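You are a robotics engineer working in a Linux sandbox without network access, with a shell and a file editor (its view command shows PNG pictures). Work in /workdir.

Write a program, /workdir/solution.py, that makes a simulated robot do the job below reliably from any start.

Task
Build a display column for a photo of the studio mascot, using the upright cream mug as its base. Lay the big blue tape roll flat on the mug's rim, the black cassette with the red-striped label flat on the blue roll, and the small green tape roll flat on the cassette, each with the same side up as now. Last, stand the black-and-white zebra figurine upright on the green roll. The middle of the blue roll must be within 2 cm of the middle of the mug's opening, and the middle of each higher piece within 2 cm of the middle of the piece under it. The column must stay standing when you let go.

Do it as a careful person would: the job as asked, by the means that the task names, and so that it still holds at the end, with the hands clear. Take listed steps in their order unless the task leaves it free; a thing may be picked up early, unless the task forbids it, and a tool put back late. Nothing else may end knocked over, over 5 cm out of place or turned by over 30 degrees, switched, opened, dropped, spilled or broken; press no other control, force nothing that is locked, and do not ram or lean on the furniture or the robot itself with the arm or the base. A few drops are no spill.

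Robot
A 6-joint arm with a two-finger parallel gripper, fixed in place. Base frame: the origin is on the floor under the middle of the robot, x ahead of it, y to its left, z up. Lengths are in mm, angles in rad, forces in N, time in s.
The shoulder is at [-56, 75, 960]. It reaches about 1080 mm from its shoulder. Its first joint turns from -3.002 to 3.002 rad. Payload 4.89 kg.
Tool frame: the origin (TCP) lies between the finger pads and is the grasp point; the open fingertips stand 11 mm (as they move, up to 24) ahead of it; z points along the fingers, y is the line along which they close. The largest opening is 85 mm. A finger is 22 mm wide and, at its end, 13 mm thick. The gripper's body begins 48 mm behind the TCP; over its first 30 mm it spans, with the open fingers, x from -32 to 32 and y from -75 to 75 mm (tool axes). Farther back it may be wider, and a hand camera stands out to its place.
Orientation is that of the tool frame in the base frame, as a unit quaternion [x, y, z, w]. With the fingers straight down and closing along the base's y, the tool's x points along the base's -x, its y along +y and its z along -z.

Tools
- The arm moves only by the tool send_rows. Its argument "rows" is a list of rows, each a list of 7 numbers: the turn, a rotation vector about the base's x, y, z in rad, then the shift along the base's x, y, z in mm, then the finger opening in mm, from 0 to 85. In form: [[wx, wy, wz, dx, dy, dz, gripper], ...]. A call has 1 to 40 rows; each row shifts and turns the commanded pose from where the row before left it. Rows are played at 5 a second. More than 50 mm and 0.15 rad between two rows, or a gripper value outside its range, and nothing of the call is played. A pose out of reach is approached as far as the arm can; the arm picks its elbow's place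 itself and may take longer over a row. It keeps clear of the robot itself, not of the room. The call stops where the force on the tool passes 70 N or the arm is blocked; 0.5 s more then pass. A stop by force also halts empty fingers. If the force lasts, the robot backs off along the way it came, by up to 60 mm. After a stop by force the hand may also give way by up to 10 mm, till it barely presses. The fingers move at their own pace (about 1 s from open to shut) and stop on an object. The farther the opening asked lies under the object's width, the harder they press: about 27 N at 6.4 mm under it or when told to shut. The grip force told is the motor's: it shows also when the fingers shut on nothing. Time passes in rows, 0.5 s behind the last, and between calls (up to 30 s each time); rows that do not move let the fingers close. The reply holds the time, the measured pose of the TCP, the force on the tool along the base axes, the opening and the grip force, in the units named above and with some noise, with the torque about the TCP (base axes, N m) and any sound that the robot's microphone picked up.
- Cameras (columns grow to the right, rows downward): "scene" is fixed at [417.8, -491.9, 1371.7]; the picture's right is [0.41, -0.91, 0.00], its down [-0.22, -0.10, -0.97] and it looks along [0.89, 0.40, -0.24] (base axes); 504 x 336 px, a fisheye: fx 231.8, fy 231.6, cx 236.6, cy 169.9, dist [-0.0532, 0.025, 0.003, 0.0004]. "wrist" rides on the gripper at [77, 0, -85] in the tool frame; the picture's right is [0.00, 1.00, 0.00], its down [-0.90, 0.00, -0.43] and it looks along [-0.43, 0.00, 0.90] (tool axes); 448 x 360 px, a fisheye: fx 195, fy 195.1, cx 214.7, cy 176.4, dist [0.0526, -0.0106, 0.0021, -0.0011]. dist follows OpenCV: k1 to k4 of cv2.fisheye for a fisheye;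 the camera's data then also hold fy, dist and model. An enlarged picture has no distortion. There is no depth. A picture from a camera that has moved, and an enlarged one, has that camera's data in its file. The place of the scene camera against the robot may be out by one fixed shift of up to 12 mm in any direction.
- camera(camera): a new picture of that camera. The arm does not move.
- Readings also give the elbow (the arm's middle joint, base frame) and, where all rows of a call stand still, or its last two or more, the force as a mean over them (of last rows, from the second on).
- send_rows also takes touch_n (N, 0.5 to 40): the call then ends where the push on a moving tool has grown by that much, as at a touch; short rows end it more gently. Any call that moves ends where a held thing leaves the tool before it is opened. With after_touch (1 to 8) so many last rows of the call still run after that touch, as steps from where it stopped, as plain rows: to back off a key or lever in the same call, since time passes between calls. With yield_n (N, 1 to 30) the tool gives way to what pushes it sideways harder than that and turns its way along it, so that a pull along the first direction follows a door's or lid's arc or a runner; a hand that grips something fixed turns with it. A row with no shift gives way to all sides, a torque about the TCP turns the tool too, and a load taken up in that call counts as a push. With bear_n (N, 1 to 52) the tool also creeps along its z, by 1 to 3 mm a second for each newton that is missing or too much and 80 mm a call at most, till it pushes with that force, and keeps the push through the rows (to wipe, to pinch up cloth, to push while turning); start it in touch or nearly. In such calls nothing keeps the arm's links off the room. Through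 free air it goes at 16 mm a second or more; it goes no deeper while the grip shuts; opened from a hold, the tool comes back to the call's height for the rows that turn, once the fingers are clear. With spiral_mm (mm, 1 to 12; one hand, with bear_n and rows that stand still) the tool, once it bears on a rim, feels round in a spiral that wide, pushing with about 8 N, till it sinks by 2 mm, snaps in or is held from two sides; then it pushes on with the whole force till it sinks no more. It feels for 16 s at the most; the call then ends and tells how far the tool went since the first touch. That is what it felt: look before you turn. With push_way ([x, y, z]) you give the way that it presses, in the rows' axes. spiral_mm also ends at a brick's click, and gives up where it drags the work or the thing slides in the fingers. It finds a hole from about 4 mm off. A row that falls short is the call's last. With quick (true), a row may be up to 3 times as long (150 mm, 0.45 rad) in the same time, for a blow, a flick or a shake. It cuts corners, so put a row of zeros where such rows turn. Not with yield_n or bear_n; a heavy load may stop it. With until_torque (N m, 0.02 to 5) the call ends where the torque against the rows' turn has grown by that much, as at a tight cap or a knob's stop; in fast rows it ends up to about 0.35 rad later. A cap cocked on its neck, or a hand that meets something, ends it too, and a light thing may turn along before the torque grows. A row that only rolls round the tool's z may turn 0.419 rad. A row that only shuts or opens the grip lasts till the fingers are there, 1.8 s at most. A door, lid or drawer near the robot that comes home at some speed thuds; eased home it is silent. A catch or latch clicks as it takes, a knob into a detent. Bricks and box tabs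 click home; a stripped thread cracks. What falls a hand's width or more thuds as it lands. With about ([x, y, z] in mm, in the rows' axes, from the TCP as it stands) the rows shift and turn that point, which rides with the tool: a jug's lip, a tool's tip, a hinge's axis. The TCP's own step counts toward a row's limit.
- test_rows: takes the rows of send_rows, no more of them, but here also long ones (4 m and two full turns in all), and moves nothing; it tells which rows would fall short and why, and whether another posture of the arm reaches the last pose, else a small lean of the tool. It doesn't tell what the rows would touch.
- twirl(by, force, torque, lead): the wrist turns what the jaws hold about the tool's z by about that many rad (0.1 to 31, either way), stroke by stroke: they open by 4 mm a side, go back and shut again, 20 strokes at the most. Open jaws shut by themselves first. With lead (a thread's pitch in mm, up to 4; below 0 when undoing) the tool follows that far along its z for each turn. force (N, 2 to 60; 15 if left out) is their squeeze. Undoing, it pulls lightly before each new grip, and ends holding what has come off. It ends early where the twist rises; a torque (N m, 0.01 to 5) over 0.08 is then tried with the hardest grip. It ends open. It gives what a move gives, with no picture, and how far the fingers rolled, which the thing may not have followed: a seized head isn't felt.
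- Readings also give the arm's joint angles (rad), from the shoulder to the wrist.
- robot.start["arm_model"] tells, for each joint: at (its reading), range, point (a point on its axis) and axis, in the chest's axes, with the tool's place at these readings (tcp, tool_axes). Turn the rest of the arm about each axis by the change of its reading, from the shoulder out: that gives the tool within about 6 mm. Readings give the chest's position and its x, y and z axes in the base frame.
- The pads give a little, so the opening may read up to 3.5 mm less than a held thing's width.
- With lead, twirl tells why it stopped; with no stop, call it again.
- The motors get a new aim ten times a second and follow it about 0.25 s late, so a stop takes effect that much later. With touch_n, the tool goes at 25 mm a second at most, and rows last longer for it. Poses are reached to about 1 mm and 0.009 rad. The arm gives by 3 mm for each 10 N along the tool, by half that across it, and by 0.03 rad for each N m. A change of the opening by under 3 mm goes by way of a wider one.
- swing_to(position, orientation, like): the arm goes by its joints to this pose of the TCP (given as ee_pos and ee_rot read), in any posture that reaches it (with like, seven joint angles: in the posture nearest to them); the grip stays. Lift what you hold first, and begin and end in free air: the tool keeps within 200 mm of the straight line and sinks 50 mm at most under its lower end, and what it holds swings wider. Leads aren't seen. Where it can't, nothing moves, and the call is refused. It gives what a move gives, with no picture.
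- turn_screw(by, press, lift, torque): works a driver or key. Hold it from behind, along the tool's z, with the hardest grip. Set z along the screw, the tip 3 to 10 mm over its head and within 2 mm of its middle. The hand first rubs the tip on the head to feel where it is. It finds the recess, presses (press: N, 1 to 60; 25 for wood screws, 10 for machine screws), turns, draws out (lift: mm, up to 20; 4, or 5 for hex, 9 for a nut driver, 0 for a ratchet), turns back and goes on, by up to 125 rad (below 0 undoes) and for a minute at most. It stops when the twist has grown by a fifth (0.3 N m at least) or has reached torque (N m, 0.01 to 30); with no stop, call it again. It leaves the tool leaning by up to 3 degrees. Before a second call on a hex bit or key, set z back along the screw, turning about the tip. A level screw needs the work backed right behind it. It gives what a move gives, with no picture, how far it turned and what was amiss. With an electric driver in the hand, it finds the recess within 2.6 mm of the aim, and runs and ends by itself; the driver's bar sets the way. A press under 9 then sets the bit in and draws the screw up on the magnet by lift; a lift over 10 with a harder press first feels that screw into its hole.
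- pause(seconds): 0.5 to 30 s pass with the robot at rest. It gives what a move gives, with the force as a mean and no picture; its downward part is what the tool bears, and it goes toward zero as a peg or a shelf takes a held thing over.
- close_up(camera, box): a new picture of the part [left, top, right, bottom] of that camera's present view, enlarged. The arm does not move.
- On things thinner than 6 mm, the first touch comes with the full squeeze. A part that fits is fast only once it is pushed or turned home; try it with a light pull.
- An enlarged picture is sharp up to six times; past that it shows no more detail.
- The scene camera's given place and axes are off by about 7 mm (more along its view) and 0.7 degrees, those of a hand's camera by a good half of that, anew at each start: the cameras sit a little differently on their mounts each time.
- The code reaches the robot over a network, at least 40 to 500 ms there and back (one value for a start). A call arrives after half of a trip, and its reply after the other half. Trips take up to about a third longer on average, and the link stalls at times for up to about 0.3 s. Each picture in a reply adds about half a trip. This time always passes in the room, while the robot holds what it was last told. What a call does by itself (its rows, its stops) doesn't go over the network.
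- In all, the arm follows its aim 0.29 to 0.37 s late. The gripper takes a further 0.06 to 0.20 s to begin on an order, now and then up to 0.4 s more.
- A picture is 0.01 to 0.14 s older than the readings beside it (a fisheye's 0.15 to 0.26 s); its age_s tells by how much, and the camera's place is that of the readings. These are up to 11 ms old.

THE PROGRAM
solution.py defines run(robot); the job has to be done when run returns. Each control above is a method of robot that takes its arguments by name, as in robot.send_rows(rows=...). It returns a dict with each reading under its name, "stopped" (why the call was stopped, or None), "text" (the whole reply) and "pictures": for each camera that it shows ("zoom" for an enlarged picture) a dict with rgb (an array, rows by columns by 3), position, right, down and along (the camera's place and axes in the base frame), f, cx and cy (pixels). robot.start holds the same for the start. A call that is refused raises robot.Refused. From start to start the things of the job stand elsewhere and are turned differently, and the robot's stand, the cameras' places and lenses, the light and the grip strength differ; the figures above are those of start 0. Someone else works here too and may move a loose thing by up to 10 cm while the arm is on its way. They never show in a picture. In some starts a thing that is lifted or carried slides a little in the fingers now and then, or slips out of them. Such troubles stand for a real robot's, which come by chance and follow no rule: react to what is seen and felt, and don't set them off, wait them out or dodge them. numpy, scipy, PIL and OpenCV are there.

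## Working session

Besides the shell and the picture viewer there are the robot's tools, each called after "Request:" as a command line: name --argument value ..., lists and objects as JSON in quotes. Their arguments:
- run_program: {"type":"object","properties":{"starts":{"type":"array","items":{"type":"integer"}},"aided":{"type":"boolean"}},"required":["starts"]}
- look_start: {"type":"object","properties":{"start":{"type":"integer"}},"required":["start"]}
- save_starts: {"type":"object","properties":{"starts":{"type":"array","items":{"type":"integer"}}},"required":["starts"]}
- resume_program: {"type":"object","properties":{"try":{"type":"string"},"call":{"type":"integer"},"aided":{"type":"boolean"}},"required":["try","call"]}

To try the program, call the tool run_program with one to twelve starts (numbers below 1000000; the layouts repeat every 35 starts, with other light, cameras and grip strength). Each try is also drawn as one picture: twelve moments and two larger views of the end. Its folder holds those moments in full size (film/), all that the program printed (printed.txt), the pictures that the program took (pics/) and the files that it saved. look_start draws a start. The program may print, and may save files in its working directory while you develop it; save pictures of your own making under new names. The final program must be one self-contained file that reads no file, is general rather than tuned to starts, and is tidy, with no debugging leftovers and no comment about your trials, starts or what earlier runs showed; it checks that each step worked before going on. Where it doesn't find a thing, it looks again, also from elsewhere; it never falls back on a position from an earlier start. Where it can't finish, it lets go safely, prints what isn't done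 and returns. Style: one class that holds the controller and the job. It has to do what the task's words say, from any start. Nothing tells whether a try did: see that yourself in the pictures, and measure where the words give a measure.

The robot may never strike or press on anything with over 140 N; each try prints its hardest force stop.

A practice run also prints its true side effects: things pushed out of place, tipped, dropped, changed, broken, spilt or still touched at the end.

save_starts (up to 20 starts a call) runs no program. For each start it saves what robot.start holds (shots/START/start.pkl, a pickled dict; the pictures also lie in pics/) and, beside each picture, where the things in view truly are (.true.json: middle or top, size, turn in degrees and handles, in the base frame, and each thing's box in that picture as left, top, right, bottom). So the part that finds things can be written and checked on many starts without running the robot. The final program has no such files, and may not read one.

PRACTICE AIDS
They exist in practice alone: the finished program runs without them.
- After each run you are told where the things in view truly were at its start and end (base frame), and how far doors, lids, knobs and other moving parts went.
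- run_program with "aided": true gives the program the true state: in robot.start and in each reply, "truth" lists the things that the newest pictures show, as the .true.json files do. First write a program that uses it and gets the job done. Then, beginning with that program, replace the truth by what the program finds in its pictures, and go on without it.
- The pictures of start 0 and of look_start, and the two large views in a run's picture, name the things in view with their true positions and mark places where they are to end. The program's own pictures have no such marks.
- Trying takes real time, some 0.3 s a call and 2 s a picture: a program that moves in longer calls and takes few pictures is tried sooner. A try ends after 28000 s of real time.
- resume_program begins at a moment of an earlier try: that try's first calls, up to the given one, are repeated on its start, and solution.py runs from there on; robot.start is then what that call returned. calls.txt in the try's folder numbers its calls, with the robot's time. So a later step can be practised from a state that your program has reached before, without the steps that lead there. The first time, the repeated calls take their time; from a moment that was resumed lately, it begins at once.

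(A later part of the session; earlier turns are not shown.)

Request:
run_program --starts '[386,387,388,389,390,391,392,393,394,395,396,397]' --aided false

```text
start 386: the program ran to its end; ended at 333 s after 143 calls; force stops 0; side effects: none; picture: runs/058_start386/film.png
truly, at the start (base frame, mm): masking tape middle [502.0, -306.0, 812.0], turned -83.0 degrees; mug middle [459.0, -498.0, 847.0], turned 73.0 degrees; cassette middle [451.0, -137.0, 804.0], turned -90.0 degrees; insulating tape middle [742.0, -245.0, 809.0], turned 17.0 degrees; zebra figurine middle [734.0, -1065.0, 1056.0], turned -112.0 degrees; ctrl key middle [490.0, -639.0, 807.0], slid to -0.0 (shut 0.0, open 2.0); fn key middle [489.0, -663.0, 807.0], slid to -0.0 (shut 0.0, open 2.0); shift key middle [508.0, -649.0, 809.0], slid to -0.0 (shut 0.0, open 2.0); caps key middle [526.0, -645.0, 810.0], slid to -0.0 (shut 0.0, open 2.0); piano g 2 key middle [442.0, -492.0, 730.0], turned to -0.0 degrees (shut 0.0, open 3.0); piano f 2 key middle [441.0, -469.0, 730.0], turned to -0.0 degrees (shut 0.0, open 3.0); piano a 2 key middle [442.0, -517.0, 730.0], turned to -0.0 degrees (shut 0.0, open 3.0); piano e 2 key middle [442.0, -446.0, 730.0], turned to -0.0 degrees (shut 0.0, open 3.0); alt key middle [489.0, -686.0, 807.0], slid to -0.0 (shut 0.0, open 2.0); piano b 2 key middle [441.0, -540.0, 730.0], turned to -0.0 degrees (shut 0.0, open 3.0); piano d 2 key middle [443.0, -422.0, 731.0], turned to -0.0 degrees (shut 0.0, open 3.0)
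truly, at the end (base frame, mm): masking tape middle [455.0, -515.0, 907.0], turned -112.0 degrees; mug middle [459.0, -498.0, 847.0], turned 73.0 degrees; cassette middle [455.0, -514.0, 924.0], turned -140.0 degrees; insulating tape middle [455.0, -515.0, 938.0], turned -36.0 degrees; zebra figurine middle [734.0, -1065.0, 1056.0], turned -112.0 degrees; jack adapter middle [705.0, -87.0, 1000.0], turned -65.0 degrees; passive speaker middle [854.0, -121.0, 1411.0], turned -64.0 degrees
truly, parts that move: ctrl key slides from 0 (shut) to 2 (open) mm: -0 at the start, -0 to -0 on the way, -0 at the end; fn key slides from 0 (shut) to 2 (open) mm: -0 at the start, -0 to -0 on the way, -0 at the end; shift key slides from 0 (shut) to 2 (open) mm: -0 at the start, -0 to -0 on the way, -0 at the end; caps key slides from 0 (shut) to 2 (open) mm: -0 at the start, -0 to -0 on the way, -0 at the end; piano g 2 key turns from 0 (shut) to 3 (open) degrees: -0 at the start, -0 to -0 on the way, -0 at the end; piano f 2 key turns from 0 (shut) to 3 (open) degrees: -0 at the start, -0 to -0 on the way, -0 at the end; piano a 2 key turns from 0 (shut) to 3 (open) degrees: -0 at the start, -0 to -0 on the way, -0 at the end; piano e 2 key turns from 0 (shut) to 3 (open) degrees: -0 at the start, -0 to -0 on the way, -0 at the end
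Stopped: the zebra is out of the arm's reach, 1265 mm from the shoulder.
Not done: zebra not on the column.

start 387: the program ran to its end; ended at 306 s after 143 calls; force stops 0; side effects: none; picture: runs/058_start387/film.png
truly, at the start (base frame, mm): masking tape middle [615.0, -63.0, 812.0], turned 4.0 degrees; mug middle [548.0, -355.0, 847.0], turned 145.0 degrees; cassette middle [500.0, 0.0, 804.0], turned -90.0 degrees; insulating tape middle [803.0, -165.0, 809.0], turned -169.0 degrees; zebra figurine middle [784.0, -915.0, 1056.0], turned -112.0 degrees; ctrl key middle [540.0, -489.0, 807.0], slid to -0.0 (shut 0.0, open 2.0); fn key middle [539.0, -513.0, 807.0], slid to -0.0 (shut 0.0, open 2.0); alt key middle [539.0, -536.0, 807.0], slid to -0.0 (shut 0.0, open 2.0); shift key middle [558.0, -499.0, 809.0], slid to -0.0 (shut 0.0, open 2.0); z key middle [557.0, -529.0, 809.0], slid to -0.0 (shut 0.0, open 2.0); x key middle [556.0, -548.0, 809.0], slid to -0.0 (shut 0.0, open 2.0); c key middle [556.0, -567.0, 809.0], slid to -0.0 (shut 0.0, open 2.0); caps key middle [576.0, -495.0, 810.0], slid to -0.0 (shut 0.0, open 2.0); a key middle [575.0, -521.0, 810.0], slid to -0.0 (shut 0.0, open 2.0); space bar middle [537.0, -606.0, 807.0], slid to -0.0 (shut 0.0, open 2.0); s key middle [575.0, -539.0, 810.0], slid to -0.0 (shut 0.0, open 2.0)
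truly, at the end (base frame, mm): masking tape middle [563.0, -366.0, 907.0], turned -16.0 degrees; mug middle [548.0, -355.0, 847.0], turned 145.0 degrees; cassette middle [562.0, -366.0, 924.0], turned -160.0 degrees; insulating tape middle [563.0, -366.0, 938.0], turned 147.0 degrees; zebra figurine middle [784.0, -915.0, 1056.0], turned -112.0 degrees; jack adapter middle [742.0, 83.0, 1000.0], turned -58.0 degrees
truly, parts that move: ctrl key slides from 0 (shut) to 2 (open) mm: -0 at the start, -0 to -0 on the way, -0 at the end; fn key slides from 0 (shut) to 2 (open) mm: -0 at the start, -0 to -0 on the way, -0 at the end; alt key slides from 0 (shut) to 2 (open) mm: -0 at the start, -0 to -0 on the way, -0 at the end; shift key slides from 0 (shut) to 2 (open) mm: -0 at the start, -0 to -0 on the way, -0 at the end; z key slides from 0 (shut) to 2 (open) mm: -0 at the start, -0 to -0 on the way, -0 at the end; x key slides from 0 (shut) to 2 (open) mm: -0 at the start, -0 to -0 on the way, -0 at the end; c key slides from 0 (shut) to 2 (open) mm: -0 at the start, -0 to -0 on the way, -0 at the end; caps key slides from 0 (shut) to 2 (open) mm: -0 at the start, -0 to -0 on the way, -0 at the end
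Stopped: the zebra is out of the arm's reach, 1174 mm from the shoulder.
Not done: zebra not on the column.

start 388: the program ran to its end; ended at 352 s after 175 calls; force stops 0; side effects: none; picture: runs/058_start388/film.png
truly, at the start (base frame, mm): masking tape middle [764.0, 1.0, 812.0], turned 41.0 degrees; mug middle [614.0, -99.0, 847.0], turned -96.0 degrees; cassette middle [875.0, 78.0, 804.0], turned -135.0 degrees; insulating tape middle [865.0, -118.0, 809.0], turned 97.0 degrees; zebra figurine middle [402.0, -706.0, 1056.0], turned -157.0 degrees
truly, at the end (base frame, mm): masking tape middle [615.0, -81.0, 907.0], turned 17.0 degrees; mug middle [614.0, -99.0, 847.0], turned -96.0 degrees; cassette middle [615.0, -81.0, 924.0], turned -170.0 degrees; insulating tape middle [616.0, -82.0, 938.0], turned 65.0 degrees; zebra figurine middle [613.0, -78.0, 991.0], turned -100.0 degrees
truly, parts that move: recorder record button slides from 0 (shut) to 2 (open) mm: -0 at the start, -0 to -0 on the way, -0 at the end; recorder play button slides from 0 (shut) to 2 (open) mm: -0 at the start, -0 to -0 on the way, -0 at the end; recorder check button slides from 0 (shut) to 2 (open) mm: -0 at the start, -0 to -0 on the way, -0 at the end; recorder new button slides from 0 (shut) to 2 (open) mm: -0 at the start, -0 to -0 on the way, -0 at the end; interface level dial turns from 0 (shut) to 270 (open) degrees: 130 at the start, 130 to 130 on the way, 130 at the end; interface link button slides from 0 (shut) to 2 (open) mm: -0 at the start, -0 to -0 on the way, -0 at the end; interface cut button slides from 0 (shut) to 2 (open) mm: -0 at the start, -0 to -0 on the way, -0 at the end; interface 48v button slides from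 0 (shut) to 2 (open) mm: -0 at the start, -0 to -0 on the way, -0 at the end
Trying again: the cassette slipped out of the fingers.
The column stands.

start 389: the program ran to its end; ended at 433 s after 168 calls; force stops 0; side effects: none; picture: runs/058_start389/film.png
truly, at the start (base frame, mm): masking tape middle [479.0, -256.0, 812.0], turned -163.0 degrees; mug middle [319.0, -322.0, 847.0], turned 54.0 degrees; cassette middle [629.0, -119.0, 804.0], turned -135.0 degrees; insulating tape middle [738.0, -278.0, 809.0], turned 49.0 degrees; zebra figurine middle [119.0, -918.0, 1056.0], turned -157.0 degrees
truly, at the end (base frame, mm): masking tape middle [309.0, -337.0, 907.0], turned 146.0 degrees; mug middle [319.0, -322.0, 847.0], turned 54.0 degrees; cassette middle [309.0, -338.0, 924.0], turned 180.0 degrees; insulating tape middle [308.0, -337.0, 938.0], turned -1.0 degrees; zebra figurine middle [314.0, -341.0, 991.0], turned 149.0 degrees
truly, parts that move: recorder new button slides from 0 (shut) to 2 (open) mm: -0 at the start, -0 to -0 on the way, -0 at the end; recorder power button slides from 0 (shut) to 2 (open) mm: -0 at the start, -0 to -0 on the way, -0 at the end; interface level dial turns from 0 (shut) to 270 (open) degrees: 130 at the start, 130 to 130 on the way, 130 at the end; interface link button slides from 0 (shut) to 2 (open) mm: -0 at the start, -0 to -0 on the way, -0 at the end; interface cut button slides from 0 (shut) to 2 (open) mm: -0 at the start, -0 to -0 on the way, -0 at the end; recorder record button slides from 0 (shut) to 2 (open) mm: -0 at the start, -0 to -0 on the way, -0 at the end; interface 48v button slides from 0 (shut) to 2 (open) mm: -0 at the start, -0 to -0 on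 the way, -0 at the end; recorder play button slides from 0 (shut) to 2 (open) mm: -0 at the start, -0 to -0 on the way, -0 at the end
The column stands.

start 390: the program ran to its end; ended at 435 s after 172 calls; force stops 0; side effects: none; picture: runs/058_start390/film.png
truly, at the start (base frame, mm): masking tape middle [742.0, -21.0, 812.0], turned -135.0 degrees; mug middle [833.0, -139.0, 847.0], turned 135.0 degrees; cassette middle [867.0, 120.0, 804.0], turned -135.0 degrees; insulating tape middle [929.0, -78.0, 809.0], turned 136.0 degrees; zebra figurine middle [402.0, -706.0, 1056.0], turned -157.0 degrees
truly, at the end (base frame, mm): masking tape middle [845.0, -152.0, 907.0], turned -151.0 degrees; mug middle [833.0, -139.0, 847.0], turned 135.0 degrees; cassette middle [842.0, -147.0, 924.0], turned -60.0 degrees; insulating tape middle [840.0, -146.0, 938.0], turned 98.0 degrees; zebra figurine middle [845.0, -141.0, 991.0], turned -155.0 degrees
truly, parts that move: interface level dial turns from 0 (shut) to 270 (open) degrees: 130 at the start, 130 to 130 on the way, 130 at the end; piano c 2 key turns from 0 (shut) to 3 (open) degrees: -0 at the start, -0 to -0 on the way, -0 at the end; piano d 2 key turns from 0 (shut) to 3 (open) degrees: -0 at the start, -0 to -0 on the way, -0 at the end; piano e 2 key turns from 0 (shut) to 3 (open) degrees: -0 at the start, -0 to -0 on the way, -0 at the end; interface link button slides from 0 (shut) to 2 (open) mm: -0 at the start, -0 to -0 on the way, -0 at the end; interface cut button slides from 0 (shut) to 2 (open) mm: -0 at the start, -0 to -0 on the way, -0 at the end; recorder record button slides from 0 (shut) to 2 (open) mm: -0 at the start, -0 to -0 on the way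, -0 at the end; interface 48v button slides from 0 (shut) to 2 (open) mm: -0 at the start, -0 to -0 on the way, -0 at the end
The column stands.

start 391: the program ran to its end; ended at 299 s after 138 calls; force stops 0; side effects: none; picture: runs/058_start391/film.png
truly, at the start (base frame, mm): masking tape middle [343.0, -644.0, 812.0], turned 124.0 degrees; mug middle [153.0, -735.0, 847.0], turned 31.0 degrees; cassette middle [419.0, -470.0, 804.0], turned -135.0 degrees; insulating tape middle [544.0, -655.0, 809.0], turned 136.0 degrees; jack adapter middle [576.0, -576.0, 1000.0], turned -105.0 degrees; pocket tuner middle [557.0, -662.0, 1013.0], turned -104.0 degrees; jack adapter middle [579.0, -560.0, 1000.0], turned -110.0 degrees; jack adapter middle [584.0, -536.0, 1000.0], turned -103.0 degrees; recorder play button middle [514.0, -501.0, 875.0], slid to -0.0 (shut 0.0, open 2.0); interface link button middle [245.0, -780.0, 836.0], slid to -0.0 (shut 0.0, open 2.0); wooden wedge middle [510.0, -765.0, 1006.0], turned -175.0 degrees; interface cut button middle [266.0, -802.0, 842.0], slid to -0.0 (shut 0.0, open 2.0); interface mute button middle [219.0, -805.0, 836.0], slid to -0.0 (shut 0.0, open 2.0); interface 48v button middle [287.0, -824.0, 848.0], slid to -0.0 (shut 0.0, open 2.0); interface phase button middle [240.0, -827.0, 842.0], slid to -0.0 (shut 0.0, open 2.0); piano c 2 key middle [172.0, -594.0, 730.0], turned to -0.0 degrees (shut 0.0, open 3.0)
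truly, at the end (base frame, mm): masking tape middle [138.0, -744.0, 907.0], turned 105.0 degrees; mug middle [153.0, -735.0, 847.0], turned 31.0 degrees; cassette middle [138.0, -745.0, 924.0], turned 170.0 degrees; insulating tape middle [138.0, -745.0, 938.0], turned 103.0 degrees; zebra figurine middle [-93.0, -1272.0, 1056.0], turned -157.0 degrees
truly, parts that move: recorder play button slides from 0 (shut) to 2 (open) mm: -0 at the start, -0 to -0 on the way, -0 at the end; interface link button slides from 0 (shut) to 2 (open) mm: -0 at the start, -0 to -0 on the way, -0 at the end; interface cut button slides from 0 (shut) to 2 (open) mm: -0 at the start, -0 to -0 on the way, -0 at the end; interface mute button slides from 0 (shut) to 2 (open) mm: -0 at the start, -0 to -0 on the way, -0 at the end; interface 48v button slides from 0 (shut) to 2 (open) mm: -0 at the start, -0 to -0 on the way, -0 at the end; interface phase button slides from 0 (shut) to 2 (open) mm: -0 at the start, -0 to -0 on the way, -0 at the end; piano c 2 key turns from 0 (shut) to 3 (open) degrees: -0 at the start, -0 to -0 on the way, -0 at the end; recorder record button slides from 0 (shut) to 2 (open) mm: -0 at the start, -0 to -0 on the way, -0 at the end
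Stopped: the zebra is out of the arm's reach, 1286 mm from the shoulder.
Not done: zebra not on the column.

start 392: the program ran to its end; ended at 367 s after 159 calls; force stops 0; side effects: none; picture: runs/058_start392/film.png
truly, at the start (base frame, mm): masking tape middle [788.0, -50.0, 812.0], turned -143.0 degrees; mug middle [654.0, -126.0, 847.0], turned 173.0 degrees; cassette middle [900.0, 39.0, 804.0], turned -135.0 degrees; insulating tape middle [836.0, -173.0, 809.0], turned -8.0 degrees; zebra figurine middle [437.0, -742.0, 1056.0], turned -157.0 degrees
truly, at the end (base frame, mm): masking tape middle [672.0, -129.0, 907.0], turned -160.0 degrees; mug middle [654.0, -126.0, 847.0], turned 173.0 degrees; cassette middle [672.0, -127.0, 924.0], turned -110.0 degrees; insulating tape middle [671.0, -128.0, 938.0], turned -7.0 degrees; zebra figurine middle [672.0, -121.0, 991.0], turned -99.0 degrees
truly, parts that move: interface mute button slides from 0 (shut) to 2 (open) mm: -0 at the start, -0 to -0 on the way, -0 at the end; interface level dial turns from 0 (shut) to 270 (open) degrees: 130 at the start, 130 to 130 on the way, 130 at the end; interface input button slides from 0 (shut) to 2 (open) mm: -0 at the start, -0 to -0 on the way, -0 at the end; interface output button slides from 0 (shut) to 2 (open) mm: -0 at the start, -0 to -0 on the way, -0 at the end; interface link button slides from 0 (shut) to 2 (open) mm: -0 at the start, -0 to -0 on the way, -0 at the end; interface cut button slides from 0 (shut) to 2 (open) mm: -0 at the start, -0 to -0 on the way, -0 at the end; interface 48v button slides from 0 (shut) to 2 (open) mm: -0 at the start, -0 to -0 on the way, -0 at the end; interface phase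 button slides from 0 (shut) to 2 (open) mm: -0 at the start, -0 to -0 on the way, -0 at the end
The column stands.

start 393: the program ran to its end; ended at 359 s after 148 calls; force stops 0; side effects: none; picture: runs/058_start393/film.png
truly, at the start (base frame, mm): masking tape middle [552.0, -382.0, 812.0], turned 62.0 degrees; mug middle [427.0, -501.0, 847.0], turned 137.0 degrees; cassette middle [602.0, -520.0, 804.0], turned -135.0 degrees; insulating tape middle [816.0, -611.0, 809.0], turned -128.0 degrees; jack adapter middle [867.0, -395.0, 1000.0], turned -103.0 degrees; recorder check button middle [807.0, -343.0, 875.0], slid to -0.0 (shut 0.0, open 2.0); recorder new button middle [817.0, -328.0, 875.0], slid to -0.0 (shut 0.0, open 2.0); recorder play button middle [797.0, -359.0, 875.0], slid to -0.0 (shut 0.0, open 2.0); recorder power button middle [828.0, -312.0, 875.0], slid to -0.0 (shut 0.0, open 2.0); recorder record button middle [787.0, -374.0, 875.0], slid to -0.0 (shut 0.0, open 2.0); jack adapter middle [862.0, -418.0, 1000.0], turned -110.0 degrees; jack adapter middle [859.0, -434.0, 1000.0], turned -105.0 degrees; portable recorder middle [828.0, -357.0, 848.0], turned -123.0 degrees
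truly, at the end (base frame, mm): masking tape middle [440.0, -513.0, 907.0], turned 28.0 degrees; mug middle [427.0, -501.0, 847.0], turned 137.0 degrees; cassette middle [441.0, -514.0, 924.0], turned -170.0 degrees; insulating tape middle [441.0, -512.0, 938.0], turned -150.0 degrees; zebra figurine middle [190.0, -1130.0, 1056.0], turned -157.0 degrees
truly, parts that move: recorder check button slides from 0 (shut) to 2 (open) mm: -0 at the start, -0 to -0 on the way, -0 at the end; recorder new button slides from 0 (shut) to 2 (open) mm: -0 at the start, -0 to -0 on the way, -0 at the end; recorder play button slides from 0 (shut) to 2 (open) mm: -0 at the start, -0 to -0 on the way, -0 at the end; recorder power button slides from 0 (shut) to 2 (open) mm: -0 at the start, -0 to -0 on the way, -0 at the end; recorder record button slides from 0 (shut) to 2 (open) mm: -0 at the start, -0 to -0 on the way, -0 at the end; interface level dial turns from 0 (shut) to 270 (open) degrees: 130 at the start, 130 to 130 on the way, 130 at the end; interface link button slides from 0 (shut) to 2 (open) mm: -0 at the start, -0 to -0 on the way, -0 at the end; interface cut button slides from 0 (shut) to 2 (open) mm: -0 at the start, -0 to -0 on the way, -0 at the end
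Stopped: the zebra is out of the arm's reach, 1140 mm from the shoulder.
Not done: zebra not on the column.

start 394: the program ran to its end; ended at 445 s after 194 calls; force stops 0; side effects: none; picture: runs/058_start394/film.png
truly, at the start (base frame, mm): masking tape middle [640.0, 410.0, 812.0], turned -90.0 degrees; mug middle [642.0, 245.0, 847.0], turned -9.0 degrees; cassette middle [595.0, 534.0, 804.0], turned -90.0 degrees; insulating tape middle [882.0, 467.0, 809.0], turned 106.0 degrees; zebra figurine middle [884.0, -315.0, 1056.0], turned -112.0 degrees
truly, at the end (base frame, mm): masking tape middle [624.0, 250.0, 907.0], turned -137.0 degrees; mug middle [642.0, 245.0, 847.0], turned -9.0 degrees; cassette middle [622.0, 249.0, 924.0], turned -119.0 degrees; insulating tape middle [623.0, 250.0, 938.0], turned 81.0 degrees; zebra figurine middle [617.0, 256.0, 991.0], turned -61.0 degrees
truly, parts that move: interface level dial turns from 0 (shut) to 270 (open) degrees: 130 at the start, 130 to 130 on the way, 130 at the end; interface link button slides from 0 (shut) to 2 (open) mm: -0 at the start, -0 to -0 on the way, -0 at the end; recorder record button slides from 0 (shut) to 2 (open) mm: -0 at the start, -0 to -0 on the way, -0 at the end; interface cut button slides from 0 (shut) to 2 (open) mm: -0 at the start, -0 to -0 on the way, -0 at the end; interface 48v button slides from 0 (shut) to 2 (open) mm: -0 at the start, -0 to -0 on the way, -0 at the end; interface mute button slides from 0 (shut) to 2 (open) mm: -0 at the start, -0 to -0 on the way, -0 at the end; interface phase button slides from 0 (shut) to 2 (open) mm: -0 at the start, -0 to -0 on the way, -0 at the end; recorder play button slides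 from 0 (shut) to 2 (open) mm: -0 at the start, -0 to -0 on the way, -0 at the end
The column stands.

start 395: the program ran to its end; ended at 404 s after 164 calls; force stops 0; side effects: none; picture: runs/058_start395/film.png
truly, at the start (base frame, mm): masking tape middle [730.0, -35.0, 812.0], turned 134.0 degrees; mug middle [621.0, -127.0, 847.0], turned 130.0 degrees; cassette middle [798.0, 100.0, 804.0], turned -135.0 degrees; insulating tape middle [916.0, -112.0, 809.0], turned -43.0 degrees; zebra figurine middle [402.0, -706.0, 1056.0], turned -157.0 degrees
truly, at the end (base frame, mm): masking tape middle [632.0, -140.0, 907.0], turned 113.0 degrees; mug middle [621.0, -127.0, 847.0], turned 130.0 degrees; cassette middle [632.0, -141.0, 924.0], turned -170.0 degrees; insulating tape middle [632.0, -140.0, 938.0], turned -69.0 degrees; zebra figurine middle [634.0, -132.0, 991.0], turned -100.0 degrees
truly, parts that move: interface level dial turns from 0 (shut) to 270 (open) degrees: 130 at the start, 130 to 130 on the way, 130 at the end; piano c 2 key turns from 0 (shut) to 3 (open) degrees: -0 at the start, -0 to -0 on the way, -0 at the end; piano d 2 key turns from 0 (shut) to 3 (open) degrees: -0 at the start, -0 to -0 on the way, -0 at the end; piano e 2 key turns from 0 (shut) to 3 (open) degrees: -0 at the start, -0 to -0 on the way, -0 at the end; interface link button slides from 0 (shut) to 2 (open) mm: -0 at the start, -0 to -0 on the way, -0 at the end; interface cut button slides from 0 (shut) to 2 (open) mm: -0 at the start, -0 to -0 on the way, -0 at the end; recorder record button slides from 0 (shut) to 2 (open) mm: -0 at the start, -0 to -0 on the way, -0 at the end; interface 48v button slides from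 0 (shut) to 2 (open) mm: -0 at the start, -0 to -0 on the way, -0 at the end
The column stands.

start 396: the program ran to its end; ended at 366 s after 167 calls; force stops 0; side effects: none; picture: runs/058_start396/film.png
truly, at the start (base frame, mm): masking tape middle [696.0, 33.0, 812.0], turned 115.0 degrees; mug middle [587.0, -82.0, 847.0], turned 153.0 degrees; cassette middle [813.0, 140.0, 804.0], turned -135.0 degrees; insulating tape middle [909.0, -28.0, 809.0], turned 42.0 degrees; zebra figurine middle [367.0, -671.0, 1056.0], turned -157.0 degrees; direct box middle [380.0, -648.0, 992.0], turned -140.0 degrees; slim hard drive middle [516.0, -584.0, 980.0], turned -135.0 degrees; controller talk level knob middle [430.0, -482.0, 873.0], turned to 100.0 degrees (shut 0.0, open 270.0); controller volume knob middle [478.0, -437.0, 877.0], turned to 100.0 degrees (shut 0.0, open 270.0); controller cue knob middle [403.0, -514.0, 876.0], turned to 160.0 degrees (shut 0.0, open 270.0); computer middle [701.0, -557.0, 1221.0], turned -135.0 degrees; controller phones knob middle [517.0, -402.0, 875.0], turned to 0.0 degrees (shut 0.0, open 270.0); return key middle [345.0, -390.0, 810.0], slid to -0.0 (shut 0.0, open 2.0); shift key middle [336.0, -374.0, 809.0], slid to -0.0 (shut 0.0, open 2.0); backslash key middle [352.0, -408.0, 812.0], slid to -0.0 (shut 0.0, open 2.0); quote key middle [363.0, -373.0, 810.0], slid to -0.0 (shut 0.0, open 2.0)
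truly, at the end (base frame, mm): masking tape middle [603.0, -90.0, 907.0], turned 88.0 degrees; mug middle [587.0, -82.0, 847.0], turned 153.0 degrees; cassette middle [604.0, -89.0, 924.0], turned -110.0 degrees; insulating tape middle [603.0, -89.0, 938.0], turned 4.0 degrees; zebra figurine middle [608.0, -83.0, 991.0], turned -149.0 degrees
truly, parts that move: controller talk level knob turns from 0 (shut) to 270 (open) degrees: 100 at the start, 100 to 100 on the way, 100 at the end; controller volume knob turns from 0 (shut) to 270 (open) degrees: 100 at the start, 100 to 100 on the way, 100 at the end; controller cue knob turns from 0 (shut) to 270 (open) degrees: 160 at the start, 160 to 160 on the way, 160 at the end; controller phones knob turns from 0 (shut) to 270 (open) degrees: 0 at the start, 0 to 0 on the way, 0 at the end; return key slides from 0 (shut) to 2 (open) mm: -0 at the start, -0 to -0 on the way, -0 at the end; shift key slides from 0 (shut) to 2 (open) mm: -0 at the start, -0 to -0 on the way, -0 at the end; backslash key slides from 0 (shut) to 2 (open) mm: -0 at the start, -0 to -0 on the way, -0 at the end; quote key slides from 0 (shut) to 2 (open) mm: -0 at the start, -0 to -0 on the way, -0 at the end
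Trying again: the cassette slipped out of the fingers.
The column stands.

start 397: the program ran to its end; ended at 517 s after 226 calls; force stops 0; side effects: none; picture: runs/058_start397/film.png
truly, at the start (base frame, mm): masking tape middle [553.0, -699.0, 812.0], turned 125.0 degrees; mug middle [361.0, -597.0, 847.0], turned 124.0 degrees; cassette middle [665.0, -563.0, 804.0], turned 180.0 degrees; insulating tape middle [557.0, -851.0, 809.0], turned -21.0 degrees; zebra figurine middle [-215.0, -834.0, 1056.0], turned 158.0 degrees; controller volume knob middle [29.0, -747.0, 877.0], turned to 100.0 degrees (shut 0.0, open 270.0); ground lift switch middle [-123.0, -812.0, 988.0], turned to -0.0 degrees (shut 0.0, open 24.0); controller talk level knob middle [-37.0, -745.0, 873.0], turned to 100.0 degrees (shut 0.0, open 270.0); controller phones knob middle [81.0, -750.0, 875.0], turned to 0.0 degrees (shut 0.0, open 270.0); alt key middle [25.0, -585.0, 807.0], slid to -0.0 (shut 0.0, open 2.0); dot key middle [22.0, -603.0, 809.0], slid to -0.0 (shut 0.0, open 2.0); menu key middle [1.0, -584.0, 807.0], slid to -0.0 (shut 0.0, open 2.0); slash key middle [3.0, -603.0, 809.0], slid to -0.0 (shut 0.0, open 2.0); comma key middle [40.0, -604.0, 809.0], slid to -0.0 (shut 0.0, open 2.0); semicolon key middle [12.0, -621.0, 810.0], slid to -0.0 (shut 0.0, open 2.0); l key middle [31.0, -621.0, 810.0], slid to -0.0 (shut 0.0, open 2.0)
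truly, at the end (base frame, mm): masking tape middle [371.0, -611.0, 907.0], turned 126.0 degrees; mug middle [361.0, -597.0, 847.0], turned 125.0 degrees; cassette middle [370.0, -612.0, 924.0], turned -160.0 degrees; insulating tape middle [370.0, -612.0, 938.0], turned -43.0 degrees; zebra figurine middle [375.0, -611.0, 991.0], turned -170.0 degrees
truly, parts that move: controller volume knob turns from 0 (shut) to 270 (open) degrees: 100 at the start, 100 to 100 on the way, 100 at the end; ground lift switch turns from 0 (shut) to 24 (open) degrees: -0 at the start, -0 to -0 on the way, -0 at the end; controller talk level knob turns from 0 (shut) to 270 (open) degrees: 100 at the start, 100 to 100 on the way, 100 at the end; controller phones knob turns from 0 (shut) to 270 (open) degrees: 0 at the start, 0 to 0 on the way, 0 at the end; alt key slides from 0 (shut) to 2 (open) mm: -0 at the start, -0 to -0 on the way, -0 at the end; dot key slides from 0 (shut) to 2 (open) mm: -0 at the start, -0 to -0 on the way, -0 at the end; menu key slides from 0 (shut) to 2 (open) mm: -0 at the start, -0 to -0 on the way, -0 at the end; slash key slides from 0 (shut) to 2 (open) mm: -0 at the start, -0 to -0 on the way, -0 at the end
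Trying again: the cassette was not between the fingers.
Trying again: the cassette slipped out of the fingers.
Trying again: the zebra was not between the fingers.
The column stands.
```

```bash
cut -c1-330 /tmp/mc_green.txt | sed -E 's/\[[^]]*\]>\[[^]]*\] top[0-9]+ col(\[[^]]*\])?//g; s/scan[0-9]+ \| //g' | cut -c1-220
```

```text
100 green roll [ 392. -322.] > [ 373. -284.] 21 | blue t0 |  | cass t0 |  | pull | gree t0 |  | zebr t72 w44 h-120 d5 | The column stands. | sim256 cpu149
101 green roll [ 361. -215.] > [ 419. -196.] 23 | blue t0 |  | cass t0 |  | pull | Trying again: there is no room to get at the green roll. | pull | Trying again: there is no room to get at the green roll. | pull | Tryin
102 green roll [ 223. -354.] > [ 199. -283.] 24 | blue t0 |  | cass t0 |  | gree t0 |  | zebr t65 w44 h-65 d12 | The column stands. | sim206 cpu40
103 green roll [ 360. -230.] > [ 316. -261.] 25 | blue t0 |  | cass t11 |  | pull | gree t11 |  | zebr t65 w44 h-80 d12 | The column stands. | sim239 cpu27
104 green roll [ 230. -375.] > [ 306. -345.] 26 | blue t0 |  | cass t0 |  | pull | gree t0 |  | zebr t65 w44 h-65 d12 | The column stands. | sim232 cpu34
105 green roll [ 395. -382.] > [ 374. -334.] 27 | blue t0 |  | cass t0 |  | pull | gree t0 |  | zebr t65 w44 h-90 d12 | The column stands. | sim265 cpu36
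106 green roll [ 219. -185.] > [ 241. -223.] 28 | blue t0 |  | cass t0 |  | gree t17 |  | zebr t65 w44 h-65 d12 | The column stands. | sim208 cpu33
107 green roll [ 364. -405.] > [ 267. -382.] 30 | blue t0 |  | cass t0 |  | gree t40 |  | zebr t65 w44 h-65 d12 | The column stands. | sim208 cpu30
```

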